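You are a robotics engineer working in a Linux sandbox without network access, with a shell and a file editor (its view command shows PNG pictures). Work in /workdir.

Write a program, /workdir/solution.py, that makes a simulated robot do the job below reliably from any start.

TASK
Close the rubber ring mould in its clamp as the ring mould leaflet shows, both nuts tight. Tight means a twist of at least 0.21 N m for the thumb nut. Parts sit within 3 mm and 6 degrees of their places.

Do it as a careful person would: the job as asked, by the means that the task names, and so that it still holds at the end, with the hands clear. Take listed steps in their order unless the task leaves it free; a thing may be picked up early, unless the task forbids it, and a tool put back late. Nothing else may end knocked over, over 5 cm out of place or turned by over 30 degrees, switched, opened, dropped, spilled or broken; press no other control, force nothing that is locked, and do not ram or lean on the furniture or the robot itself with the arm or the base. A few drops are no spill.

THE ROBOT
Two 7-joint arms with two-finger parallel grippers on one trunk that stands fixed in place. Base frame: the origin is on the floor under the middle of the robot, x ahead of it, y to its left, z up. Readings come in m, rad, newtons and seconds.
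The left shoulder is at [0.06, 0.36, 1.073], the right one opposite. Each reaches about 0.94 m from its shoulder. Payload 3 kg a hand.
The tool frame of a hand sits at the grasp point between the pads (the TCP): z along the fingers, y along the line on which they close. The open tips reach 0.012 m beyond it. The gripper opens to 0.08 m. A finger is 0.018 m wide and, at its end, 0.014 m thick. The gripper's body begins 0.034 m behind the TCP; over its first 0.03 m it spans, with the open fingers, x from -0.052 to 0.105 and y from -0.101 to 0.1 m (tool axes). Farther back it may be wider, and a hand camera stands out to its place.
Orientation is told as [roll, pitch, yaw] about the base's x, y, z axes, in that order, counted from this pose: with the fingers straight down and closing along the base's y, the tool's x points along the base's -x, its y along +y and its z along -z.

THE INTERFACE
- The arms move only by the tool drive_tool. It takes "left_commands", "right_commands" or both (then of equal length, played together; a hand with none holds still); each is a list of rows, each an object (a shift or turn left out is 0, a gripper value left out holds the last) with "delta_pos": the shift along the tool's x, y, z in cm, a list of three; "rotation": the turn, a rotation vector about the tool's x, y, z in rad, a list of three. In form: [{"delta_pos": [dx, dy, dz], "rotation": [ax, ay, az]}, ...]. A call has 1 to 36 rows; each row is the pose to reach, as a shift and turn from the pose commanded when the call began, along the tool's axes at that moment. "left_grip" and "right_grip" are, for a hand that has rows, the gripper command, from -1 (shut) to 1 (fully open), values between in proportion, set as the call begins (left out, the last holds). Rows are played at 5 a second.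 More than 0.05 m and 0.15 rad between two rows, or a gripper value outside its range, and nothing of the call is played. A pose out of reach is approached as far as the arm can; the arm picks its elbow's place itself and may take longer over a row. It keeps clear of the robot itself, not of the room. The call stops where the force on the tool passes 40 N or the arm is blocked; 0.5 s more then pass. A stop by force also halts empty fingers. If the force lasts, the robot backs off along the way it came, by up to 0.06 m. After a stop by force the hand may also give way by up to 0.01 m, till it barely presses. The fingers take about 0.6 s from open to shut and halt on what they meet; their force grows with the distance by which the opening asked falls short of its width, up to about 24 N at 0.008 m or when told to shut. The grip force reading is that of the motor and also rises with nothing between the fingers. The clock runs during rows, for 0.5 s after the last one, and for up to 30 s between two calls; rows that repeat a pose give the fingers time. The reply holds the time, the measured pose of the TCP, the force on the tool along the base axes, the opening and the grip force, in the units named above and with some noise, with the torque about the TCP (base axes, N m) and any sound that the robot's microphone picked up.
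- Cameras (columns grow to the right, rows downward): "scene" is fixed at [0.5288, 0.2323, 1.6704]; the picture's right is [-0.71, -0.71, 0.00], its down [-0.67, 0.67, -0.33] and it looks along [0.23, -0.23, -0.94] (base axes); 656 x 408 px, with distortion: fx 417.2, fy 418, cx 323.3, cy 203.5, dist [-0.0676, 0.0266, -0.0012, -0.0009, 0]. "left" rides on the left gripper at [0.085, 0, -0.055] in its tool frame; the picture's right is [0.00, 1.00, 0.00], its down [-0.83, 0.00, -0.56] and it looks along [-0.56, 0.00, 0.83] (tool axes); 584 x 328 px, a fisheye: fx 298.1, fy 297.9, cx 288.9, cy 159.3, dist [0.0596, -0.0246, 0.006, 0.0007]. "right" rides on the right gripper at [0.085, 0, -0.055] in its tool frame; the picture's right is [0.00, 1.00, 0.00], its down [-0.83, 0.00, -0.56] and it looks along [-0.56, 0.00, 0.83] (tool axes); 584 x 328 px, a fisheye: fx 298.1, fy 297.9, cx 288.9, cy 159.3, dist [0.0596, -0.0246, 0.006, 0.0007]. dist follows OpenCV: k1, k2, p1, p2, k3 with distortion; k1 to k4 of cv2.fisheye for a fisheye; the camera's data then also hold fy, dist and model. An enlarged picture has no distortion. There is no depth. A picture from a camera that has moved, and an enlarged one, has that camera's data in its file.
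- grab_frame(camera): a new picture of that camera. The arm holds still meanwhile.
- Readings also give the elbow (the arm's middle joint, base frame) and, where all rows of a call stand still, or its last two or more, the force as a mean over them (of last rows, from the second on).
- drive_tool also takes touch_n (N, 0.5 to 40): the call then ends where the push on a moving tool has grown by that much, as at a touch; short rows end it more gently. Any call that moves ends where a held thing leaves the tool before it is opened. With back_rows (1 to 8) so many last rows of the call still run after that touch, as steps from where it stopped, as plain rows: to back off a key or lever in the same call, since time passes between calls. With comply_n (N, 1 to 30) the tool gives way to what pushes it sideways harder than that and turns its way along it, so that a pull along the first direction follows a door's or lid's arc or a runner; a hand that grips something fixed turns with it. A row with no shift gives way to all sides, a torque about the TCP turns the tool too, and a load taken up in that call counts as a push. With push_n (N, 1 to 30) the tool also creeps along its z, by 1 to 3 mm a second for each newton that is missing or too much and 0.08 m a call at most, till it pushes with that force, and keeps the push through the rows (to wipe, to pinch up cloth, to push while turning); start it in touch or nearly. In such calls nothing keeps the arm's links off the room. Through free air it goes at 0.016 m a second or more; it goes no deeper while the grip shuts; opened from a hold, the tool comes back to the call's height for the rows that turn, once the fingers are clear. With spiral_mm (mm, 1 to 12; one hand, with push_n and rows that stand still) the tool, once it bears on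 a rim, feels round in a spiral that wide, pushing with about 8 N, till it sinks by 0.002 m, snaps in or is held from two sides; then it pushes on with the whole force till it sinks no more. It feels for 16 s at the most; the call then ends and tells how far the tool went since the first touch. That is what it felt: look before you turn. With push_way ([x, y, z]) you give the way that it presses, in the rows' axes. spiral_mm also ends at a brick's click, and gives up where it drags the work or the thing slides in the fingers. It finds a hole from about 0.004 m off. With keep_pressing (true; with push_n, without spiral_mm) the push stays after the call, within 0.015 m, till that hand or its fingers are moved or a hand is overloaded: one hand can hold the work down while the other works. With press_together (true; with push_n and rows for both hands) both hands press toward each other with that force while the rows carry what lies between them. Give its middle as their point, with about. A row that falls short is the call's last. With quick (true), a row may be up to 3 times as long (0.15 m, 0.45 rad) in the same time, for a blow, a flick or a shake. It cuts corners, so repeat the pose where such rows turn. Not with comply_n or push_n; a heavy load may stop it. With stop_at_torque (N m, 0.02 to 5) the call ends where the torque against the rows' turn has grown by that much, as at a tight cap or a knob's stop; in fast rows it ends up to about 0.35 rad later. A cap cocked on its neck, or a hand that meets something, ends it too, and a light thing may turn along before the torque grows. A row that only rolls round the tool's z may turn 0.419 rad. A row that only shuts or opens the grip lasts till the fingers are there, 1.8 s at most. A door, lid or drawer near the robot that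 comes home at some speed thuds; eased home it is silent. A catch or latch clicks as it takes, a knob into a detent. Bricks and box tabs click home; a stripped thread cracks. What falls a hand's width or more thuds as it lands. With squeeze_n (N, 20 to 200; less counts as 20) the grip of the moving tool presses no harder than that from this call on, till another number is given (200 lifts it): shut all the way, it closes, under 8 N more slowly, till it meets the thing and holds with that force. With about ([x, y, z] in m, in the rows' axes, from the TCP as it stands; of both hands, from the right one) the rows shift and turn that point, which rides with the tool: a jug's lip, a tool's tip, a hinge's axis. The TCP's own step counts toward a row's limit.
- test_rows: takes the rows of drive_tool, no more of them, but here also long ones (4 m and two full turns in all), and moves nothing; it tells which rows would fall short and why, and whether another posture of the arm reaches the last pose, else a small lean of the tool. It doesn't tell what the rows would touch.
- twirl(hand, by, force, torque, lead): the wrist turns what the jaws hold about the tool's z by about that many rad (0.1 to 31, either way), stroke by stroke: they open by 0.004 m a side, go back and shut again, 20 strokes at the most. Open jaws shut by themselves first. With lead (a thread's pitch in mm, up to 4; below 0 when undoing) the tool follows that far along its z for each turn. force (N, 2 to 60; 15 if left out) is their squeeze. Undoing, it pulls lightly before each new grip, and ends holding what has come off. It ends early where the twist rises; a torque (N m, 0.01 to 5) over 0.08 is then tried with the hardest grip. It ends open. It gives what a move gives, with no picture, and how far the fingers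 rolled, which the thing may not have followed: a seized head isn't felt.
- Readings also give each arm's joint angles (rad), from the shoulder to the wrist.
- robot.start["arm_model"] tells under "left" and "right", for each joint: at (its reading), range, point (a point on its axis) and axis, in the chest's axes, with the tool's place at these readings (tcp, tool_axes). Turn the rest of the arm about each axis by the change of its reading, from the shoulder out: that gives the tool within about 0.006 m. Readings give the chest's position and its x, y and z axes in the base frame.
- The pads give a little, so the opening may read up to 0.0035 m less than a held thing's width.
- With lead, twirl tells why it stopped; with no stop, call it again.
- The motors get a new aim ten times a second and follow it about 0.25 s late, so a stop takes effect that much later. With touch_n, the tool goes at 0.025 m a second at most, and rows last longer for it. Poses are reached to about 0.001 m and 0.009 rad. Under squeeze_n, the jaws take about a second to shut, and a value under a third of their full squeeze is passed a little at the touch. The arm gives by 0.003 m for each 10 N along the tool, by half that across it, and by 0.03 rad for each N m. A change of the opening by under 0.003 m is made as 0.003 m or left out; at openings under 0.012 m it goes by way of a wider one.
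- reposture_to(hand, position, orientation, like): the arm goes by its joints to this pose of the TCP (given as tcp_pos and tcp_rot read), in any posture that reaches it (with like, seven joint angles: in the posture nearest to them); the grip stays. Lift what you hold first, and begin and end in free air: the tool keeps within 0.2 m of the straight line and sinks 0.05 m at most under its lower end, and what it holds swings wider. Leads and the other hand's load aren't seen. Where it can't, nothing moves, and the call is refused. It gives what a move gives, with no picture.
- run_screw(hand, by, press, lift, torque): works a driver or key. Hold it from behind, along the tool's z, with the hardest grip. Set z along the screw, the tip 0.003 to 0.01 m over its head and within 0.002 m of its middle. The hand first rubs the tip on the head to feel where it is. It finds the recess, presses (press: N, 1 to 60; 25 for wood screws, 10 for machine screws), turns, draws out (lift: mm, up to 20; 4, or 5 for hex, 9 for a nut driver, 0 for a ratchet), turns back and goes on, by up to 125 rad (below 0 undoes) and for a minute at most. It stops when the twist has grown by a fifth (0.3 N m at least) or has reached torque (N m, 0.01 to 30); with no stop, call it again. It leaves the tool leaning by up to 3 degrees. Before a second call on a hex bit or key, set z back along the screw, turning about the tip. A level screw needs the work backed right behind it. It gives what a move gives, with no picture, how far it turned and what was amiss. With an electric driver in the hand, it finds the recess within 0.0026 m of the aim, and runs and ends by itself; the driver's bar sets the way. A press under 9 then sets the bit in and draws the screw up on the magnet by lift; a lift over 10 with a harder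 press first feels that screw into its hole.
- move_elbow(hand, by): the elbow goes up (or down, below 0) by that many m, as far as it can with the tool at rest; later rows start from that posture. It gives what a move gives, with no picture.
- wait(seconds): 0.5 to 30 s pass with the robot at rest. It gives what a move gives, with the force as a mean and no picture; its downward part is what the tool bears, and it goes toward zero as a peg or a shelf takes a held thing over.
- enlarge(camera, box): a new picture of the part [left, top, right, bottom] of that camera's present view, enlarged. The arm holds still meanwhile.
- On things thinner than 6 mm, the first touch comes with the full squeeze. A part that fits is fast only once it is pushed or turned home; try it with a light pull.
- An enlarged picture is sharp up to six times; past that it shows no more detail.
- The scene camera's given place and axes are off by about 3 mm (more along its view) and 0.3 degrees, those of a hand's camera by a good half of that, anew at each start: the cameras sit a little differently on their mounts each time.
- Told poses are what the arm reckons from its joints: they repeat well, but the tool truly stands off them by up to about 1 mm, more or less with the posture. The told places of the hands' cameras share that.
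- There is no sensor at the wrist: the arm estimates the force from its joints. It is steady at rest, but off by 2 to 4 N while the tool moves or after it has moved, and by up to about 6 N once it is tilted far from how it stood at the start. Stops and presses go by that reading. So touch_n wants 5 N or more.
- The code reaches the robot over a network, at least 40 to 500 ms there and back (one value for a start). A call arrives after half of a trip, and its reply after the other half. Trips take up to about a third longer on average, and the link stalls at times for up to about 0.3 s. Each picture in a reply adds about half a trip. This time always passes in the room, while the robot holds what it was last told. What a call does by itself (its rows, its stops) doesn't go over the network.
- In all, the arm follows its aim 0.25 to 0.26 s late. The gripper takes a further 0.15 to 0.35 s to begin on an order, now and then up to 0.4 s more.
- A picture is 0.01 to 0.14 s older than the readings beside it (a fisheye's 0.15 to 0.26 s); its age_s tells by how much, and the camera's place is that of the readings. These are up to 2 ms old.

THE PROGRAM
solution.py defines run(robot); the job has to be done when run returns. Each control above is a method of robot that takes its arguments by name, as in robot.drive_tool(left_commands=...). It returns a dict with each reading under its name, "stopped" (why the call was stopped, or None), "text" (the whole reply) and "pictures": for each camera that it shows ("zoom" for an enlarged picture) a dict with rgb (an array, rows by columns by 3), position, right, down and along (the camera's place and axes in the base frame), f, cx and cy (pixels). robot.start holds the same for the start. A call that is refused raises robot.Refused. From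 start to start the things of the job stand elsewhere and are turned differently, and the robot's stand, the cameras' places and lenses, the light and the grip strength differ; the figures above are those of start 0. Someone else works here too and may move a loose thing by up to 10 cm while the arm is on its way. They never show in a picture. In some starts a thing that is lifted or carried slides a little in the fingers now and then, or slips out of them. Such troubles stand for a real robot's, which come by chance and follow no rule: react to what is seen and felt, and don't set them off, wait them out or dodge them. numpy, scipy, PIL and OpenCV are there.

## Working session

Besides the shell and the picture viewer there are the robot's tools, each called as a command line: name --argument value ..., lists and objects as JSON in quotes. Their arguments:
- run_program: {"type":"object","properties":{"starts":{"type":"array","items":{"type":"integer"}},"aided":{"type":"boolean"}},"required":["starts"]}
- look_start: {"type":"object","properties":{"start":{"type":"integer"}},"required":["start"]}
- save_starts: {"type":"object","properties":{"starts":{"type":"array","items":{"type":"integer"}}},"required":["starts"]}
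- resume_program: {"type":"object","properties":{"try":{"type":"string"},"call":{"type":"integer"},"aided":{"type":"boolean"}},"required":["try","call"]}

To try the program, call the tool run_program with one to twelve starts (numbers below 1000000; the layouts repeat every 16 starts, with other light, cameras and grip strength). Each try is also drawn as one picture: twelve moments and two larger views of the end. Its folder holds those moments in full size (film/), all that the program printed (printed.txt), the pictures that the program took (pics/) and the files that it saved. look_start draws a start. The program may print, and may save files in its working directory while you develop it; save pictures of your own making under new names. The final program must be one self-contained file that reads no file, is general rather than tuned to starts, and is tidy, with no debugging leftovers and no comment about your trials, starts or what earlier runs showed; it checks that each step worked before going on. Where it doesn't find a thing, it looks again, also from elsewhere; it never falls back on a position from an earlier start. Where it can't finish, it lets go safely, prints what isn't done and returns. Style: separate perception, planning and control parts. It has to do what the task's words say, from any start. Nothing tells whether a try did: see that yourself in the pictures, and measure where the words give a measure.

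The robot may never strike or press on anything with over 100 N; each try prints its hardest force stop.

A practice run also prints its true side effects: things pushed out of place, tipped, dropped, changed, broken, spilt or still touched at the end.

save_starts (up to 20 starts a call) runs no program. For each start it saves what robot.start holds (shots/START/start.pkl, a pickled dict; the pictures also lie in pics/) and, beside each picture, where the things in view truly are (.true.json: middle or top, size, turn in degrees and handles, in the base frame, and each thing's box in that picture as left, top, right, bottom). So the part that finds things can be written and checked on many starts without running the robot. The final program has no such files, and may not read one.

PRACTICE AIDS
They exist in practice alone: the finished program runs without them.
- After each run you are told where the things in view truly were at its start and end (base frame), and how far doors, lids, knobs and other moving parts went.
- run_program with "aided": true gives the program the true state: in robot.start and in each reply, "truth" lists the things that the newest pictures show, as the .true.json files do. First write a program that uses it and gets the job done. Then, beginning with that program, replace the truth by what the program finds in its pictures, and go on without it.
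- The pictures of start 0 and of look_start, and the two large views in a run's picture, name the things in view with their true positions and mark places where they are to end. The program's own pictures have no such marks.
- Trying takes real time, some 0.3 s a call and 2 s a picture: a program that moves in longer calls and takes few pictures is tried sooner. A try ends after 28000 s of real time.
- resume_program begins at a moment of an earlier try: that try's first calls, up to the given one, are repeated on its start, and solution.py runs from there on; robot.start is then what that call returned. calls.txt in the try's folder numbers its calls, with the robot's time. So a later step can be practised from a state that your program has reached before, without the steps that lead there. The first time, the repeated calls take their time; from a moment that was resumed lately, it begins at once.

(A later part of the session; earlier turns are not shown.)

```bash
cd /workdir; cat src/60_job.py
```

```text
class Job:
    """Carries the steps out, looking before and checking after each."""

    TROUBLES_ALLOWED, MOVES_ALLOWED = 14, 24
    STAND_OFF, SAFE_HEIGHT = 5 * MM, STUD_TOP + 15 * MM
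    SEATED, NUT_PLAY, FIRM_PUSH = 2.2 * MM, 0.7 * MM, 30.0
    RUNNING_TORQUE, SNUG_TORQUE, LEAST_TORQUE, FULL_TORQUE = 0.08, 0.2, 0.3, 0.42
    REST_POSTURE = (-0.41, -0.5, 0.0, 2.5, 0.0, 1.1, -0.41)
    SIDE_STEPS = ((0, 0), (0.9, 0), (-0.9, 0), (0, 1.3), (0, -1.3), (1.8, 0), (-1.8, 0))

    def __init__(self, robot):
        self.robot = robot
        self.hands = {side: Hand(robot, side) for side in ("right", "left")}
        self.scene = Scene()
        self.planner = Planner(self.scene, {side: hand.reach for side, hand in self.hands.items()})
        self.working_side = self.picked_at = None
        self.calibrated = self.label_known = self.nuts_tight = False

    def terrain(self):
        return Terrain(self.scene)

    def park(self, hand):
        shoulder = hand.reach.shoulder
        rest = make_pose(shoulder + (0.32, 0.14 * np.sign(shoulder[1]), 0.0), FINGERS_DOWN)
        if hand.is_at(rest, 0.02):
            return
        try:
            self.fly(hand, rest)
        except FellShort:
            hand.rise(rest[2, 3] - hand.pose[2, 3])
        if hand.pose[2, 3] > rest[2, 3] - 0.12:
            hand.straighten(rest, self.REST_POSTURE)
        if not hand.is_at(rest, 0.02):
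            raise FellShort(f"the {hand.side} arm does not get out of the way")

    def fly(self, hand, goal):
        if self.scene.clutter is None:
            hand.follow(hand.path_to(goal, 0.042), grip=1.0)
        else:
            hand.travel(goal, self.terrain(), FULL_OPENING)

    def take_hand(self, side):
        for other in self.hands.values():
            if other.side != side:
                self.park(other)
        self.working_side = side
        return self.hands[side]

    # ---- looking ----

    def survey(self):
        """Look the table over with both hands, and again from elsewhere if something is not found."""
        views = []
        for hand in self.hands.values():
            if self.working_side:
                self.park(hand)
        for round_number in range(len(Viewpoints.SURVEY_ROUNDS)):
            for side in self.hands:
                hand = self.take_hand(side)
                for tool in hand.viewpoints.survey(round_number, hand.reach.shoulder[2] + 0.097):
                    self.fly(hand, tool)
                    views.append(hand.look())
            missing = self.scene.survey(views)
            if not missing:
                return
        if self.scene.clamp in missing:
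            raise Lost("the clamp was not found")

    def touch_table(self):
        """Feel how high the table is."""
        side, tool = self.planner.bare_spot()
        hand = self.take_hand(side)
        hand.travel(raised(tool, 24 * MM), self.terrain(), 0.02)
        touched = hand.feel_down(hand.pose, 48 * MM)
        self.scene.set_table(hand.pose[2, 3] - FINGER_TIP)
        hand.rise(HOVER)
        if not touched:
            raise Lost("the table is not as high as it looked")

    def calibrate(self, hand):
        """Find how the camera sits on the hand from views all round one part."""
        scene, terrain = self.scene, self.terrain()
        rounds = {thing: hand.viewpoints.all_round(thing.position, terrain) for thing in (scene.pink, scene.yellow, scene.plate)
                  if thing in scene.loose and thing.stands}
        thing = max(rounds, key=lambda thing: len(rounds[thing]) + 2 * min(hand.reach.slack(thing.pose @ grip_pose(PINK, 0)), 0.15), default=None)
        if thing is None or len(rounds[thing]) < 3:
            return
        self.take_hand(hand.side)
        hand.mount_error, views = np.eye(4), []
        for tool in rounds[thing]:
            self.fly(hand, tool)
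            views.append(hand.look(corners_of((thing.shape.solids, thing.pose))))
        others = scene.bodies_near(thing.position, [thing])
        resting = flat_pose(*thing.position[:2], scene.table, yaw_of(thing.pose))
        fits = [fit_mount(views, thing.shape, resting @ flat_pose(yaw=turn), others) for turn in look_alike_turns(thing.shape)]
        error, pose, support = max(fits, key=lambda fit: fit[2])
        if support < CLEAR_SUPPORT or np.linalg.norm(error[:3, 3]) > 7 * MM:
            raise Lost(f"the views of the {thing.name} do not agree")
        hand.mount_error = error
        thing.pose = flat_pose(*pose[:2, 3], scene.table, yaw_of(pose))

    def calibrate_cameras(self):
        self.touch_table()
        for hand in sorted(self.hands.values(), key=lambda hand: hand.side != self.working_side):
            self.calibrate(hand)
        self.calibrated = True

    def bring_camera(self, target, normal=None):
        """Take the better placed camera to look at the target from the side of the normal; returns its hand, or None."""
        terrain = self.terrain()
        tools = {side: tool for side, hand in self.hands.items() if (tool := hand.viewpoints.facing(target, normal, terrain)) is not None}
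        if not tools:
            return None
        side = max(tools, key=lambda side: self.hands[side].reach.slack(tools[side]) + 0.05 * (side == self.working_side))
        hand = self.take_hand(side)
        self.fly(hand, tools[side])
        return hand

    def look_at_stack(self, hand):
        view = hand.look(corners_of(*[(thing.shape.solids, thing.pose) for thing in self.scene.stack]))
        if not self.scene.update_stack(view):
            raise Lost("the clamp is not where it was")
        return view

    def look_for_brass(self, spot, suspect):
        """Look closely at a spot of the table; returns whether a brass part was found there."""
        hand = self.bring_camera(spot)
        surroundings = corners_of(([block(0.11, 0.11, 0.0, BUSH.height)], flat_pose(*spot[:2], self.scene.table)))
        return hand is not None and self.scene.identify(hand.look(surroundings), spot, suspect)

    def look_closer(self):
        """Look where the survey cannot tell: in the place of the next part, and at toppled brass on the table."""
        scene = self.scene
        thing, place = next((step for step in assembly_steps(scene) if step[0] not in scene.mounted), (None, None))
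        if thing and self.label_known and (hand := self.bring_camera(place.pose[:3, 3])):
            sighted = thing.pose
            if not scene.find_in_place(thing, place, self.look_at_stack(hand)):
                thing.pose = sighted
        for spot in scene.brass_spots:
            for suspect in [part for part in scene.missing if part.shape.is_round][:1]:
                self.look_for_brass(spot, suspect)

    def read_label(self):
        """Turn the clamp's frame so that the sprue comes to lie at the side with the label."""
        clamp, shares = self.scene.clamp, {}
        for side in (-1, 1):
            plain = any(share is not None and abs(share - 0.5) > 0.42 for share in shares.values())
            if not plain and (hand := self.bring_camera(transform(clamp.pose, (0, side * 0.03, 6 * MM)), side * clamp.pose[:3, 1])):
                shares[side] = self.scene.label_share(self.look_at_stack(hand), side)
        if all(share is None for share in shares.values()):
            raise Lost("neither long side of the clamp could be seen")
        front, back = (0.55 if shares.get(side) is None else shares[side] for side in (-1, 1))
        if back > front:
            clamp.pose = clamp.pose @ flat_pose(yaw=np.pi)
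        self.label_known = True

    def look_before_touching(self, hand, thing, tool, opening):
        """Hover over the tool pose and find the thing again; returns the tool pose to suit."""
        before, margin = thing.pose, 13 * MM if thing.shape.is_round else 4 * MM
        hand.travel(raised(tool, HOVER + (0.035 if thing is self.scene.clamp else 0.0)), self.terrain(), opening)
        if thing is self.scene.clamp:
            self.look_at_stack(hand)
        elif not self.scene.update_loose(thing, hand.look(corners_of((thing.shape.padded(margin), before)))):
            raise Lost(f"the {thing.name} is not where it was")
        if thing.pose is None or not is_near(thing.pose, before, 10 * MM, 0.3):
            raise Outdated(f"the {thing.name} lies otherwise than was planned for")
        return thing.pose @ inverse(before) @ tool

    # ---- handling ----

    def come_down(self, hand, thing, tool):
        """Lower the fingers beside the thing, feeling for anything in the way."""
        height = max(thing.shape.height - (TIP_HEIGHTS[thing.shape] if thing.stands else 0.0), 6 * MM) + self.STAND_OFF
        if hand.feel_down(raised(tool, height), height) and hand.pose[2, 3] - tool[2, 3] > 2 * MM:
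            raise Lost(f"the fingers came down on something at the {thing.name}")

    def drag(self, drag):
        hand, thing = self.take_hand(drag.side), drag.thing
        self.come_down(hand, thing, self.look_before_touching(hand, thing, drag.start, drag.opening))
        stroke = drag.shift + FINGER_GAP * unit(drag.shift)
        hand.follow(hand.path_to(shifted(hand.pose, stroke), 6 * MM))
        hand.follow([shifted(hand.pose, -FINGER_GAP * unit(drag.shift))])
        hand.rise(HOVER)
        thing.pose = shifted(thing.pose, drag.shift)

    def pick(self, hand, move):
        thing = move.thing
        self.come_down(hand, thing, self.look_before_touching(hand, thing, thing.pose @ move.grip, opening_for(thing.shape)))
        load_pose = inverse(move.grip)
        load_pose[[0, 2], 3] = (inverse(hand.pose) @ thing.pose)[[0, 2], 3]
        hand.grip(thing.shape, load_pose)
        self.scene.held, self.picked_at = thing, hand.pose

    def over(self, hand, place, height):
        """The tool's pose at which its load is so high above the place."""
        return raised(place.pose, height) @ inverse(hand.load_pose)

    def measure_load(self, hand, place):
        """Measure in one picture how the load sits in the fingers and where its place is."""
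        solids = hand.load.padded(4 * MM)
        view = hand.look(corners_of((solids, hand.pose @ hand.load_pose), (solids, place.pose)))
        if not hand.refit_load(view, self.scene.bodies_near(place.pose[:3, 3])):
            raise Trouble(f"the {hand.load.name} has shifted in the fingers")
        if place.host and self.scene.mounted:
            self.scene.update_stack(view, IN_STACK, 2 * MM)

    def line_up(self, hand, place):
        """Bring the load above where it enters its place, with a look at the clamp on the way."""
        hand.rise(15 * MM)
        if place.host:
            terrain = self.terrain()
            hand.travel(hand.viewpoints.of_stack(self.scene, self.over(hand, place, 0.0), terrain, hand.skin, hand.blockers), terrain)
            self.look_at_stack(hand)
        hand.travel(self.over(hand, place, place.entry + 15 * MM), self.terrain())
        if place.host or not hand.load.is_round:
            self.measure_load(hand, place)

    def gap_left(self, hand, place):
        return hand.pose[2, 3] - self.over(hand, place, 0.0)[2, 3]

    def is_home(self, hand, place):
        self.measure_load(hand, place)
        return self.gap_left(hand, place) < max(self.SEATED, place.push_fit)

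    def pressed_home(self, hand, place, force, **options):
        hand.press(force, **options)
        return self.is_home(hand, place)

    def push_home(self, hand, place):
        """Lower the load into its place; where it catches, feel round for the way in or try a little to the side."""
        height = place.entry + self.STAND_OFF
        for shift in self.SIDE_STEPS:
            aside = replace(place, offset=place.offset @ flat_pose(*np.multiply(shift, MM)))
            hand.feel_down(self.over(hand, aside, height), height + (-1 * MM if place.loose else 4 * MM))
            if place.host is None or (place.loose and self.is_home(hand, place)) or self.pressed_home(hand, place, 12.0):
                return
            if not hand.load.soft and self.pressed_home(hand, place, 14.0, spiral_mm=3):
                return
            if self.gap_left(hand, place) < place.entry - 1.2 * MM and self.pressed_home(hand, place, 22.0, wiggle=hand.load.soft):
                return
            hand.rise(height + 6 * MM - self.gap_left(hand, place))
        raise Trouble(f"the {hand.load.name} does not go home")

    def press_from_above(self, hand, thing, place):
        """Push a part that stands in its seat fully home with the shut fingertips."""
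        tool = pressing_pose(hand.pose[:3, :3], transform(place.pose, UP * thing.shape.height))
        hand.open_to(0.0)
        hand.feel_down(raised(tool, place.push_fit + 3 * MM), place.push_fit + 16 * MM, self.FIRM_PUSH, 1 * MM)
        if hand.pose[2, 3] - tool[2, 3] > 1.5 * MM:
            hand.press(self.FIRM_PUSH, wiggle=True)
        hand.rise(HOVER)

    def let_go(self, hand, thing, pose):
        hand.open_to(opening_for(thing.shape))
        self.scene.put(thing, pose)
        self.scene.held = None
        hand.rise(HOVER)

    def slide(self, move):
        hand, clamp = self.take_hand(move.side), move.thing
        self.pick(hand, move)
        grip = inverse(clamp.pose) @ hand.pose
        try:
            hand.follow([pose @ grip for pose in sweep(clamp.pose, move.place.pose)])
        finally:
            self.let_go(hand, clamp, levelled(hand.pose @ inverse(grip)))
        hand.rise(35 * MM)
        self.look_at_stack(hand)

    def carry_out(self, move):
        hand, thing, place = self.take_hand(move.side), move.thing, move.place
        self.pick(hand, move)
        self.line_up(hand, place)
        self.push_home(hand, place)
        self.let_go(hand, thing, place.pose)
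        if place.push_fit:
            self.press_from_above(hand, thing, place)
        if place.host:
            self.check_in_place(hand, thing, place)
        elif thing.shape.is_round and not self.look_for_brass(thing.position, thing):
            raise Lost(f"the {thing.name} is not where it was put down")

    def check_in_place(self, hand, thing, place):
        """Make sure that a part has stayed in its place, if need be from a second viewpoint."""
        if not self.scene.find_in_place(thing, place, self.look_at_stack(hand)):
            hand = self.bring_camera(place.pose[:3, 3]) or hand
            if not self.scene.find_in_place(thing, place, self.look_at_stack(hand)):
                raise Lost(f"the {thing.name} has not stayed in its place")

    # ---- the nuts ----

    def look_at_nut(self, nut):
        """Hover over a nut on its stud and measure it; returns the hand that is to turn it."""
        side, tool = self.planner.nut_grip(nut, self.working_side)
        hand = self.take_hand(side)
        hand.travel(raised(tool, HOVER), self.terrain(), NUT.width + 4 * FINGER_GAP)
        if not self.scene.update_nut(nut, self.look_at_stack(hand)):
            self.scene.mounted.remove(nut)
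            raise Lost("a nut is not on its stud")
        return hand

    def turn_nut(self, hand, nut, travel, torque):
        """Turn the nut down by the travel at the most; returns whether the twist rose to the torque."""
        yaw = yaw_of(nut.pose) + np.pi / 12
        yaw += np.round(wrapped(yaw_of(hand.pose @ make_pose(axes=FINGERS_DOWN)) - yaw) / NUT.period) * NUT.period
        self.come_down(hand, nut, flat_pose(*nut.position) @ grip_pose(NUT, yaw))
        height = hand.pose[2, 3]
        rose = hand.twirl(2 * np.pi * travel / THREAD_PITCH, torque)
        nut.pose = raised(nut.pose, min(max(hand.pose[2, 3] - height, -self.scene.play_under(nut)), 0.0))
        hand.rise(HOVER)
        return rose

    def run_down(self, nut):
        """Run the nut down to just above the plate, which it would tip if it bore on it alone; returns the hand over it."""
        for _ in range(4):
            hand = self.look_at_nut(nut)
            if self.scene.play_under(nut) < 2 * self.NUT_PLAY:
                return hand
            self.turn_nut(hand, nut, self.scene.play_under(nut) - self.NUT_PLAY, self.RUNNING_TORQUE)
        raise Trouble("a nut does not run down")

    def tighten(self, nut, torque):
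        """Turn the nut until its twist reaches the torque or, where the fingers slip first, one that is still ample."""
        for asked in (torque, *[self.LEAST_TORQUE] * 3):
            hand = self.look_at_nut(nut)
            if self.turn_nut(hand, nut, max(self.scene.play_under(nut), 0.0) + self.NUT_PLAY, min(asked, torque)):
                return
        raise Trouble("a nut does not come tight")

    def fasten(self):
        """Run both nuts down, then tighten them by turns so that the plate stays level."""
        first, second = self.scene.nuts
        self.run_down(second)
        hand = self.run_down(first)
        self.turn_nut(hand, first, self.scene.play_under(first) + 0.2 * MM, self.RUNNING_TORQUE)
        self.tighten(second, self.SNUG_TORQUE)
        for nut in (first, second, first):
            self.tighten(nut, self.FULL_TORQUE)
        self.look_at_nut(first)
        if max(map(self.scene.play_under, self.scene.nuts)) > self.NUT_PLAY:
            raise Trouble("a nut has jammed above the plate")
        self.nuts_tight = True

    # ---- the whole job ----

    def rise_clear(self, hand):
        hand.rise(max(self.scene.table + self.SAFE_HEIGHT + FINGER_TIP - hand.pose[2, 3], 0.0) + (30 * MM if hand.load else 5 * MM))

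    def put_back(self, hand):
        """Take the load back to where it was picked up, high enough to pass over anything."""
        self.rise_clear(hand)
        hand.travel(raised(self.picked_at, HOVER + 25 * MM), self.terrain())
        hand.feel_down(hand.pose, HOVER + 35 * MM)

    def get_clear(self, put_back=True):
        """Put down what is held, and lift the open hands above all things."""
        for hand in self.hands.values():
            if hand.load and put_back:
                self.put_back(hand)
            if hand.load or (self.scene.table and hand.pose[2, 3] < self.scene.table + self.SAFE_HEIGHT + FINGER_TIP):
                hand.open_to(min(hand.opening + 2 * FINGER_GAP, FULL_OPENING))
                self.rise_clear(hand)
        self.scene.held = None

    def make_move(self, move):
        tools = move.tools
        try:
            (self.drag if isinstance(move, Drag) else self.slide if move.slides else self.carry_out)(move)
        except Outdated as change:
            print(f"Planning anew: {change}.")
        except Trouble:
            self.planner.note_failure(move.side, tools)
            raise

    def assemble(self):
        for _ in range(self.MOVES_ALLOWED):
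            if all(nut in self.scene.mounted for nut in self.scene.nuts) and not self.nuts_tight:
                self.fasten()
            if not self.left_to_do():
                return
            move = self.planner.clamp_move()
            if move is None and not self.label_known:
                self.read_label()
            self.make_move(move or self.planner.next_move())

    def withdraw(self):
        """Leave the table with empty hands."""
        for _ in range(3):
            with self.surviving():
                self.get_clear()
                for hand in self.hands.values():
                    self.park(hand)
                return
        for hand in self.hands.values():
            if hand.load:
                with self.surviving():
                    hand.feel_down(hand.pose, hand.pose[2, 3] - self.scene.table)
                    self.get_clear(put_back=False)

    @contextmanager
    def surviving(self):
        try:
            yield
        except (Trouble, self.robot.Refused) as trouble:
            print(f"Set back: {trouble}.")

    def left_to_do(self):
        steps = [f"the {part.name} is not in its place" for part in self.scene.parts if part not in self.scene.mounted]
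        return steps + ([] if self.nuts_tight else ["the nuts are not tight"])

    def run(self):
        for _ in range(self.TROUBLES_ALLOWED):
            if self.left_to_do():
                with self.surviving():
                    self.get_clear()
                    self.survey()
                    if not self.calibrated:
                        self.calibrate_cameras()
                    self.look_closer()
                    self.assemble()
        self.withdraw()
        print(f"Not done: {'; '.join(self.left_to_do())}." if self.left_to_do() else "The mould is closed and both nuts are tight.")


def run(robot):
    Job(robot).run()
```

```bash
cd /workdir; cat src/47_plan.py src/48_views.py
```

```text
FINGER_GAP = 4 * MM
HOVER = 45 * MM
TIP_HEIGHTS = {CLAMP: 13.5 * MM, YELLOW: 6 * MM, PINK: 2.5 * MM, PLATE: 2 * MM, STOUT: 10 * MM, SLIM: 10 * MM,
               NUT: 4 * MM, BUSH: 21 * MM}
GRIP_OFFSETS = {CLAMP: (9 * MM,), YELLOW: (0.0, 6 * MM, -6 * MM), PINK: (0.0, 6 * MM, -6 * MM), PLATE: (0.0, 6 * MM, -6 * MM)}
TILTS = (0.0, -0.2, 0.2, -0.35, 0.35, -0.5, -0.65)
TIPPING_TILTS = ((-0.87, 0.51), (0.51, -0.87))
RIGHT_ANGLE_TILTS = ((0.51, 0.51 - np.pi / 2),)
STEADY_TILTS = tuple(zip(TILTS, TILTS))


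@lru_cache
def hand_skin(opening):
    """Points on the hand in the tool's frame; all but the fingers are drawn a little too large."""
    fingers = [solid.skin(5 * MM) for solid in hand_solids(opening) if all(solid is not part for part in HAND_BODY)]
    return np.concatenate(fingers + [solid.grown(3 * MM).skin(9 * MM) for solid in HAND_BODY + [HAND_CAMERA]])


@lru_cache
def footprint(shape):
    return np.unique(shape.solids[0].skin(10 * MM) * (1, 1, 0), axis=0)


class Terrain:
    """The height of all that stands on the table, widened by a tight, a fair and a wide margin."""

    def __init__(self, scene, without=()):
        heights = np.zeros(Grid.SHAPE, np.float32)
        skins = [transform(pose, solid.skin(1.0)) for solids, pose in scene.bodies(without) for solid in solids]
        for skin in sorted(skins, key=lambda points: points[:, 2].max()):
            Grid.paint(heights, skin, float(skin[:, 2].max() - scene.table))
        self.heights, self.table = np.maximum(heights, scene.clutter), scene.table
        self.room = Grid.depth_inside((self.heights == 0) & scene.bare)
        sunk = np.where(self.heights > 0, self.heights, np.float32(-3 * MM))
        self.levels = [cv2.dilate(sunk, cv2.getStructuringElement(cv2.MORPH_ELLIPSE, (size, size))) for size in (3, 7, 13)]

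    def clearances(self, points):
        cells = Grid.cells(points)
        return np.array([(points[:, 2] - level[cells]).min() for level in self.levels]) - self.table

    def room_around(self, shape, pose):
        """How wide a strip of bare table would lie around the part at this pose."""
        return float(self.room[Grid.cells(transform(pose, footprint(shape)))].min())


def pose_cost(reach, terrain, tool, skin):
    """Low for a pose well within reach and clear of everything, infinite for one that cannot be taken."""
    slack, roll_slack = reach.slack(tool), reach.roll_slack(tool)
    if slack < 0 or roll_slack < 0:
        return np.inf
    touching = terrain.clearances(transform(tool, skin)) < 0.5 * MM
    if touching[0]:
        return np.inf
    return 1.5 * touching[1] + 0.5 * touching[2] + 10 * max(0.0, 0.05 - slack) + 200 * max(0.0, 0.012 - slack) + 0.5 * max(0.0, 1 - roll_slack)


def route(reach, terrain, start, roll, goal, skin, step):
    """Poses that rise as far as needed, cross over all things, and come down on the goal."""
    for level in np.arange(min(start[2, 3], goal[2, 3]), terrain.table + 0.36, 10 * MM):
        first, last = (raised(pose, max(0.0, level - pose[2, 3])) for pose in (start, goal))
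        if all(terrain.clearances(transform(pose, skin))[2] > 10 * MM for pose in [first] + reach.path(first, roll, last, 12 * MM, 0.1)):
            corners = [start, first, last, goal]
            return [pose for a, b in zip(corners, corners[1:]) if not np.allclose(a, b) for pose in reach.path(a, roll, b, step)]
    return reach.path(start, roll, goal, step)


def sweep(start, end):
    """Flat poses, in small steps, along which a thing slides from start to end."""
    shift, turn = end[:3, 3] - start[:3, 3], wrapped(yaw_of(end) - yaw_of(start))
    count = int(max(np.linalg.norm(shift) / (4 * MM), abs(turn) / 0.05)) + 1
    return [shifted(start, share * shift) @ flat_pose(yaw=share * turn) for share in np.linspace(0, 1, count + 1)[1:]]


@dataclass
class Place:
    """Where a part is to go: a pose on a host, or on the table. It may first catch as high as entry above it.

    A loose part settles under its own weight; a push fit may be let go as high as push_fit, and is then pressed in from above.
    """

    offset: np.ndarray
    host: Thing = None
    entry: float = 0.0
    loose: bool = False
    push_fit: float = 0.0

    @property
    def pose(self):
        return self.offset if self.host is None else self.host.pose @ self.offset


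@dataclass
class Move:
    """One pick and place, or a slide along the table; grip is the tool's pose in the part's frame."""

    side: str
    thing: Thing
    grip: np.ndarray
    place: Place
    cost: float
    slides: bool = False

    @property
    def tools(self):
        return [self.thing.pose @ self.grip, self.place.pose @ self.grip]


@dataclass
class Drag:
    """The fingertips are set down behind a thing, at the tool pose start, and draw it along the table by shift."""

    side: str
    thing: Thing
    start: np.ndarray
    opening: float
    shift: np.ndarray
    cost: float

    @property
    def tools(self):
        return [self.start]


@dataclass
class Turn:
    """A part's turn in the job as foreseen: its place, what will stand around then, and the move that does it."""

    thing: Thing
    place: Place
    terrain: Terrain
    move: Move


def assembly_steps(scene):
    """The parts and their places, in the leaflet's order."""
    sunk = HALF_HEIGHT - BORE_DEPTH
    return [(scene.yellow, Place(flat_pose(z=BASE_TOP), scene.clamp, RIB_TOP - BASE_TOP)),
            (scene.stout, Place(flat_pose(*STOUT_BORE, sunk), scene.yellow, BORE_DEPTH)),
            (scene.slim, Place(flat_pose(*SLIM_BORE, sunk), scene.yellow, BORE_DEPTH)),
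            (scene.pink, Place(flat_pose(z=HALF_HEIGHT), scene.yellow, STOUT.height - BORE_DEPTH)),
            (scene.plate, Place(flat_pose(z=PLATE_TOP - PLATE_HEIGHT), scene.clamp, STUD_TOP - PLATE_TOP + PLATE_HEIGHT, loose=True)),
            *[(nut, Place(flat_pose(*stud, THREAD_START), scene.clamp, STUD_TOP - THREAD_START)) for nut, stud in zip(scene.nuts, STUDS)],
            (scene.bush, Place(flat_pose(*SPRUE, HALF_HEIGHT + PLATE_HEIGHT - STEM_LENGTH), scene.pink, STEM_LENGTH, push_fit=9 * MM))]


def tool_height(tips, tilt):
    """How high the TCP is when the lowest corner of the tilted fingers is at the height tips."""
    return tips + FINGER_TIP * np.cos(tilt) + 9.5 * MM * abs(np.sin(tilt))


def grip_pose(shape, yaw, tilt=0.0, offset=0.0):
    return flat_pose(yaw=yaw) @ make_pose((-offset, 0, tool_height(TIP_HEIGHTS[shape], tilt)), tool_axes(0.0, tilt))


def pressing_pose(axes, point):
    """The tool pose with these axes at which the lowest part of the shut fingertips lies on the point."""
    lowest = np.array([9 * MM * np.clip(-10 * axes[2, 0], -1, 1), 0.0, FINGER_TIP])
    return make_pose(point - axes @ lowest, axes)


def opening_for(shape):
    return shape.width + 2 * FINGER_GAP


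def grip_yaws(shape):
    if shape.is_round:
        return ALL_YAWS
    return ALL_YAWS[1::2] if shape is NUT else (0.0, np.pi)


class Planner:
    """Chooses hands, grips, free spots and viewpoints."""

    def __init__(self, scene, reaches):
        self.scene, self.reaches = scene, reaches
        self.failures = []

    def note_failure(self, side, tools):
        """Remember tool poses at which something went wrong, so that other ways are preferred."""
        self.failures += [(side, tool) for tool in tools]

    def cost(self, side, terrain, tool, opening):
        failed = sum(other == side and is_near(tool, pose, 5 * MM, 0.15) for other, pose in self.failures)
        return pose_cost(self.reaches[side], terrain, tool, hand_skin(opening)) + 0.6 * failed

    def grip_costs(self, side, terrain, shape, pose, yaws, tilt, offset):
        costs = {yaw: self.cost(side, terrain, pose @ grip_pose(shape, yaw, tilt, offset), opening_for(shape)) for yaw in yaws}
        return {yaw: cost for yaw, cost in costs.items() if np.isfinite(cost)}

    def move_to(self, thing, place, terrain):
        """The best single pick and place that takes the thing there, or None."""
        shape = thing.shape
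        any_turn = shape.period < np.pi
        tilts = TILTS[:1] if shape is NUT and place.host else TILTS
        best = None
        for tilt, offset, side in itertools.product(tilts, GRIP_OFFSETS.get(shape, (0.0,)), self.reaches):
            base = (8 if any_turn else 14) * abs(tilt) + 50 * abs(offset)
            if best and base >= best.cost:
                continue
            picks = self.grip_costs(side, terrain, shape, thing.pose, grip_yaws(shape), tilt, offset)
            puts = picks and self.grip_costs(side, terrain, shape, place.pose, ALL_YAWS if any_turn else (0.0, np.pi), tilt, offset)
            for (pick_yaw, pick_cost), (put_yaw, put_cost) in itertools.product(picks.items(), puts.items()):
                if any_turn or abs(wrapped(put_yaw - pick_yaw, shape.period)) < 0.01:
                    turn = abs(wrapped(yaw_of(place.pose) + put_yaw - yaw_of(thing.pose) - pick_yaw))
                    cost = base + pick_cost + put_cost + 0.1 * turn
                    if best is None or cost < best.cost:
                        turned = replace(place, offset=place.offset @ flat_pose(yaw=put_yaw - pick_yaw))
                        best = Move(side, thing, grip_pose(shape, pick_yaw, tilt, offset), turned, cost)
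        return best

    def foresee(self):
        """Play the rest of the job through; returns each remaining part's turn."""
        turns = []
        with self.scene.supposing():
            for thing, place in assembly_steps(self.scene):
                if thing not in self.scene.mounted:
                    terrain = Terrain(self.scene, [thing])
                    fixed = replace(place, host=Thing(place.host.shape, place.host.pose))
                    turns.append(Turn(thing, fixed, terrain, self.move_to(thing, place, terrain) if thing.stands else None))
                    thing.pose = place.pose
                    self.scene.mounted.append(thing)
        return turns

    def onward_cost(self, turn, pose):
        move = self.move_to(Thing(turn.thing.shape, pose), turn.place, turn.terrain)
        return move.cost if move else np.inf

    def free_spots(self, thing, terrain, turns, wanted):
        """Wanted poses on bare table, the nearest and roomiest first and no two alike, with their costs."""
        spots = []
        for shift in itertools.product(np.arange(-0.3, 0.301, 0.015), repeat=2):
            position = np.append(thing.position[:2] + shift, self.scene.table)
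            if terrain.room[Grid.cells(position)] > thing.shape.width / 2 + 12 * MM:
                for turn in turns:
                    pose = flat_pose(*position, yaw_of(thing.pose) + turn)
                    room = terrain.room_around(thing.shape, pose)
                    if room > 12 * MM:
                        spots.append((15 * np.hypot(*shift) + 0.5 * abs(turn) + 50 * max(0.0, 0.03 - room), turn, pose))
        given = []
        for cost, turn, pose in sorted(spots, key=lambda spot: spot[0]):
            if all(turn != other or np.linalg.norm(pose[:3, 3] - near) > 0.025 for other, near in given) and wanted(pose):
                given.append((turn, pose[:3, 3]))
                yield cost, pose

    def best_spot_move(self, thing, turns, wanted, cost_after):
        """The best of the first few moves of the thing to a free spot that let the job go on, or None."""
        terrain = Terrain(self.scene, self.scene.carried_with(thing))
        moves = []
        if self.move_to(thing, Place(thing.pose), terrain):
            for cost, pose in itertools.islice(self.free_spots(thing, terrain, turns, wanted), 300):
                move = self.move_to(thing, Place(pose), terrain)
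                if move and np.isfinite(total := cost + move.cost + cost_after(move)):
                    moves.append(replace(move, cost=total))
                if len(moves) == 14:
                    break
        return min(moves, key=lambda move: move.cost, default=None)

    def upright_slacks(self, position):
        tool = make_pose(position + UP * 16 * MM, FINGERS_DOWN)
        return np.array([reach.slack(tool) for reach in self.reaches.values()])

    def move_aside(self, turn):
        """A move to a free spot from which the part can go straight to its place in its turn, or None."""
        able = self.upright_slacks(turn.place.pose[:3, 3]) > 0
        turns = (0.0,) if turn.thing.shape.period < np.pi else np.arange(-3, 5) * np.pi / 4
        return self.best_spot_move(turn.thing, turns, lambda pose: (self.upright_slacks(pose[:3, 3])[able] > 0.02).any(),
                                   lambda move: self.onward_cost(turn, move.place.pose))

    def drag_clear(self, turn):
        """A drag that brings a flat part out to where it can be gripped, or None."""
        thing, drags = turn.thing, []
        terrain = Terrain(self.scene, [thing])
        for quarter, distance in itertools.product(range(4), np.arange(20, 100, 10) * MM):
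            frame = thing.pose @ flat_pose(yaw=quarter * np.pi / 2)
            behind, across = np.abs(thing.shape.outline).max(0)[::-1 if quarter % 2 else 1]
            shift, opening = -distance * frame[:3, 0], min(1.2 * across, 0.06)
            if min(terrain.room_around(thing.shape, shifted(thing.pose, share * shift)) for share in (0.3, 0.6, 1)) < 6 * MM:
                continue
            onward = self.onward_cost(turn, shifted(thing.pose, shift))
            for side, yaw, tilt in itertools.product(self.reaches, (0.0, np.pi), TILTS[:5] if np.isfinite(onward) else ()):
                start = frame @ make_pose((behind + FINGER_GAP + 9.5 * MM, 0, tool_height(2 * MM, tilt)), tool_axes(yaw, tilt))
                costs = [self.cost(side, terrain, shifted(start, share * shift), opening) for share in (0, 0.5, 1.1)]
                drags.append(Drag(side, thing, start, opening, shift, onward + max(costs) + 3 * abs(tilt) + 20 * distance))
        return min((drag for drag in drags if np.isfinite(drag.cost)), key=lambda drag: drag.cost, default=None)

    def leaning_cost(self, side, terrain, tool, shape):
        """The cost of a pose that may lean so far as to bring the wrist near to straight."""
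        lean = np.pi - lean_of(tool)
        if lean > 0.7 and self.reaches[side].bend(tool) < 0.45:
            return np.inf
        return self.cost(side, terrain, tool, opening_for(shape)) + lean

    def toppled_grips(self, thing, terrain, tilts):
        """Grips on a toppled part near the end that is to come up, the best first: (cost, side, grip, later tilt)."""
        axis, grips = thing.pose[:3, 2], []
        ends = (0.0,) if thing.shape is BUSH else (0.0, np.pi)
        for heading in ALL_YAWS if abs(axis[2]) > 0.5 else heading_of(axis) + np.array(ends):
            ahead = rotation(UP * heading)[:, 0]
            spot = thing.position + ahead * (((corners_of((thing.shape.solids, thing.pose)) - thing.position) @ ahead).max() - 4.5 * MM)
            for side, (tilt, later), turn in itertools.product(self.reaches, tilts, (0.0, np.pi)):
                if tilt == later or (tilt > later) == (turn > 0):
                    tool = make_pose((*spot[:2], self.scene.table + tool_height(2 * MM, tilt)), tool_axes(heading + turn, tilt))
                    grips.append((self.leaning_cost(side, terrain, tool, thing.shape), side, inverse(thing.pose) @ tool, later))
        return sorted((grip for grip in grips if np.isfinite(grip[0])), key=lambda grip: grip[0])

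    def toppled_moves(self, thing, terrain, tilts):
        """Moves of a toppled part to roomy spots, with the tool going from the first of two tilts to the second."""
        grips = self.toppled_grips(thing, terrain, tilts)[:3]
        spots = self.free_spots(thing, terrain, (0.0,), lambda pose: terrain.room_around(thing.shape, pose) > 25 * MM
                                and self.upright_slacks(pose[:3, 3]).max() > 0.05) if grips else ()
        for (spot_cost, spot), (grip_cost, side, grip, tilt) in itertools.product(itertools.islice(spots, 40), grips):
            for yaw in ALL_YAWS:
                tool = make_pose(spot[:3, 3], tool_axes(yaw, tilt))
                sunk = self.scene.table - corners_of((thing.shape.solids, tool @ inverse(grip)))[:, 2].min()
                tool = raised(tool, max(sunk, tool_height(1.5 * MM, tilt)))
                cost = 0.3 * spot_cost + grip_cost + self.leaning_cost(side, terrain, tool, thing.shape)
                cost += 25 * max(0.0, 0.17 - np.linalg.norm(spot[:2, 3] - self.scene.clamp.position[:2]))
                if np.isfinite(cost):
                    yield Move(side, thing, grip, Place(tool @ inverse(grip)), cost)

    def righting_move(self, thing):
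        """A move that tips a toppled part a quarter turn towards upright, or brings it to where that can be done."""
        terrain = Terrain(self.scene, [thing])
        onto_stem = thing.shape is BUSH and abs(thing.pose[2, 2]) < 0.5
        tilts = RIGHT_ANGLE_TILTS if onto_stem else TIPPING_TILTS
        moves = list(self.toppled_moves(thing, terrain, tilts))
        if not moves:
            onward = ((move, self.toppled_grips(Thing(thing.shape, move.place.pose), terrain, tilts))
                      for move in self.toppled_moves(thing, terrain, STEADY_TILTS))
            moves = list(itertools.islice((replace(move, cost=move.cost + grips[0][0]) for move, grips in onward if grips), 60))
        return min(moves, key=lambda move: move.cost, default=None)

    def stands_in_another(self, thing):
        return any(other.pose is not None and other.shape.width > thing.shape.width and other.covers(thing.position, 0.0)
                   for other in self.scene.loose)

    def studs_workable(self, pose, margin):
        """Whether an upright tool reaches both studs and can turn right round on them."""
        sweep = np.concatenate([transform(grip_pose(NUT, yaw), hand_skin(0.04))[::3] for yaw in ALL_YAWS])
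        seats = [transform(pose, (*stud, PLATE_TOP)) for stud in STUDS]
        return (all(self.upright_slacks(seat).max() > margin for seat in seats)
                and all((sweep[:, 2] + PLATE_TOP - self.scene.clutter[Grid.cells(sweep + seat)]).min() > 3 * margin for seat in seats))

    def nut_grip(self, nut, favoured):
        """The hand and its upright pose for turning a nut on its stud."""
        terrain, pose = Terrain(self.scene, [nut]), flat_pose(*nut.position, yaw_of(nut.pose))
        inward = heading_of(self.scene.clamp.position - nut.position) - yaw_of(pose)
        options = [(cost + 0.3 * (side != favoured) + 0.2 * abs(wrapped(yaw - inward)), side, yaw) for side in self.reaches
                   for yaw, cost in self.grip_costs(side, terrain, NUT, pose, grip_yaws(NUT), 0.0, 0.0).items()]
        if not options:
            raise Trouble("a nut is out of reach")
        _, side, yaw = min(options)
        return side, pose @ grip_pose(NUT, yaw)

    def job_cost(self, clamp_move):
        with self.scene.supposing():
            self.scene.move_stack(clamp_move.place.pose)
            return sum(min(turn.move.cost, 8.0) if turn.move else 8.0 for turn in self.foresee())

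    def best_clamp_move(self, cost_after):
        """The clamp is heavy for the fingers: it is slid if there is a free way, and only otherwise lifted."""
        clamp, terrain = self.scene.clamp, Terrain(self.scene, self.scene.stack)

        def has_free_way(end):
            return all(terrain.room_around(CLAMP, pose) > 3 * MM for pose in sweep(clamp.pose, end))

        def sliding_cost(move):
            tools = (pose @ move.grip for pose in sweep(clamp.pose, move.place.pose))
            free = has_free_way(move.place.pose) and all(np.isfinite(self.cost(move.side, terrain, tool, CLAMP.width)) for tool in tools)
            return cost_after(move) if free else np.inf

        turns = np.arange(-3, 4) * 0.45
        for margin in (16 * MM, 10 * MM):
            slide = self.best_spot_move(clamp, turns, lambda pose: self.studs_workable(pose, margin) and has_free_way(pose), sliding_cost)
            if slide:
                return replace(slide, slides=True)
        return self.best_spot_move(clamp, turns, lambda pose: self.studs_workable(pose, 16 * MM), cost_after)

    def clamp_out_of_way(self, thing):
        """A move of the clamp that lets a hand get at a part beside it, or None."""
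        def pick_cost(terrain):
            if thing.stands:
                return move.cost if (move := self.move_to(thing, Place(thing.pose), terrain)) else np.inf
            return grips[0][0] if (grips := self.toppled_grips(thing, terrain, STEADY_TILTS)) else np.inf

        def cost_after(move):
            with self.scene.supposing():
                self.scene.move_stack(move.place.pose)
                return 2 * pick_cost(Terrain(self.scene, [thing]))

        hemmed_in = np.isinf(pick_cost(Terrain(self.scene, [thing]))) and np.isfinite(pick_cost(Terrain(self.scene, [thing, *self.scene.stack])))
        return self.best_clamp_move(cost_after) if hemmed_in else None

    def clamp_move(self):
        """A move of the clamp to where its nuts can be turned; None if it stands so already."""
        if self.studs_workable(self.scene.clamp.pose, 7 * MM):
            return None
        move = self.best_clamp_move(self.job_cost)
        if move is None and not self.studs_workable(self.scene.clamp.pose, 0.0):
            raise Trouble("there is no spot at which the clamp's nuts can be turned")
        return move

    def next_move(self):
        """What to do next: make room for a part that could not be taken in its turn, or else mount the next one."""
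        turns = self.foresee()
        for turn in turns:
            if turn.thing.stands and (turn.move is None or self.stands_in_another(turn.thing)):
                move = self.move_aside(turn) or (self.drag_clear(turn) if turn.thing.shape.period >= np.pi else None)
                if move:
                    return move
        thing = turns[0].thing
        if thing.pose is None:
            raise Trouble(f"the {thing.name} was not found")
        move = (turns[0].move if thing.stands else self.righting_move(thing)) or self.clamp_out_of_way(thing)
        if move is None:
            raise Trouble(f"the {thing.name} cannot be brought to its place")
        return move

    def bare_spot(self):
        """A hand, and its pose with the fingertips on bare table near the clamp."""
        terrain = Terrain(self.scene)
        spots = [Grid.place(cell) for cell in 10 * np.argwhere(terrain.room[::10, ::10] > 30 * MM)]
        spots = sorted(spots, key=lambda spot: np.linalg.norm(spot - self.scene.clamp.position[:2]))[:150]
        tools = [flat_pose(*spot, self.scene.table + FINGER_TIP) @ make_pose(axes=FINGERS_DOWN) for spot in spots]
        options = [(self.cost(side, terrain, tool, 0.02) + 0.005 * rank, side, rank) for rank, tool in enumerate(tools) for side in self.reaches]
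        cost, side, rank = min(options, default=(np.inf, None, None))
        if not np.isfinite(cost):
            raise Trouble("no bare spot of the table is within reach")
        return side, tools[rank]


class Viewpoints:
    """Tool poses from which one hand's camera sees what is needed."""

    SURVEY_ROUNDS = ([(0.52, 0.16, 0.0, -0.48), (0.76, 0.16, 0.0, -0.30)],
                     [(0.86, 0.04, 0.0, -0.05), (0.60, 0.34, 0.0, -0.45), (0.60, -0.05, -0.5, -0.35)])

    def __init__(self, reach, camera_on_tool):
        self.reach, self.camera_on_tool = reach, camera_on_tool

    def aimed_at(self, target, distance, yaw, tilt=0.0):
        axes = tool_axes(yaw, tilt)
        return make_pose(target - axes @ transform(self.camera_on_tool, (0, 0, distance)), axes)

    def usable(self, tool, terrain, skin):
        return (self.reach.slack(tool) > 8 * MM and self.reach.roll_slack(tool) > 0
                and terrain.clearances(transform(tool, skin))[2] > 10 * MM)

    def survey(self, round_number, height):
        outward = np.sign(self.reach.shoulder[1])
        tools = [self.aimed_at(np.array([x, outward * y, height - 0.43]), 0.44, outward * yaw, tilt)
                 for x, y, yaw, tilt in self.SURVEY_ROUNDS[round_number]]
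        return [tool for tool in tools if self.reach.allows(tool)]

    def all_round(self, target, terrain):
        """Views of the target from all sides, in the order of the wrist's roll."""
        ahead = heading_of(target - self.reach.shoulder)
        rolls = np.linspace(self.reach.roll_range[0] + 0.55, self.reach.roll_range[1] - 0.55, 4)
        tools = [self.aimed_at(target, 0.19, ahead + roll) for roll in rolls]
        tools.insert(2, self.aimed_at(target, 0.24, ahead + rolls.mean(), -0.45))
        return [tool for tool in tools if self.usable(tool, terrain, hand_skin(FULL_OPENING))]

    def facing(self, target, normal, terrain):
        """A view down onto the target from the side of the normal, or from the arm's own side; None if there is none."""
        ahead = heading_of(target - self.reach.shoulder if normal is None else -normal)
        tools = (self.aimed_at(target, 0.21, ahead + turn, tilt) for turn in (0, 0.4, -0.4, 0.7, -0.7) for tilt in (0.1, -0.1))
        return next((tool for tool in tools if self.usable(tool, terrain, hand_skin(FULL_OPENING))), None)

    def of_stack(self, scene, over, terrain, skin, blockers):
        """Near the tool pose over, the one that shows most of the stack past the hand and what it holds."""
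        def worth(tool):
            view = View.imagined(tool @ self.camera_on_tool, [(solids, tool @ pose) for solids, pose in blockers])
            shown = len(visible_edges(view, shape, scene.clamp.pose, ()))
            return np.log(shown + 1) - 3 * np.linalg.norm(tool[:3, 3] - over[:3, 3])

        shape = scene.stack_shape()
        ahead, aside = (unit(over[:3, axis] * (1, 1, 0)) for axis in (0, 1))
        tools = [shifted(over, -back * ahead + side * aside + up * UP) for back in (0.0, 0.03, 0.06)
                 for side in (0.0, 0.06, -0.06, 0.11, -0.11) for up in (0.05, 0.08, 0.11)]
        return max((tool for tool in tools if self.usable(tool, terrain, skin)), key=worth, default=raised(over, 0.08))
```

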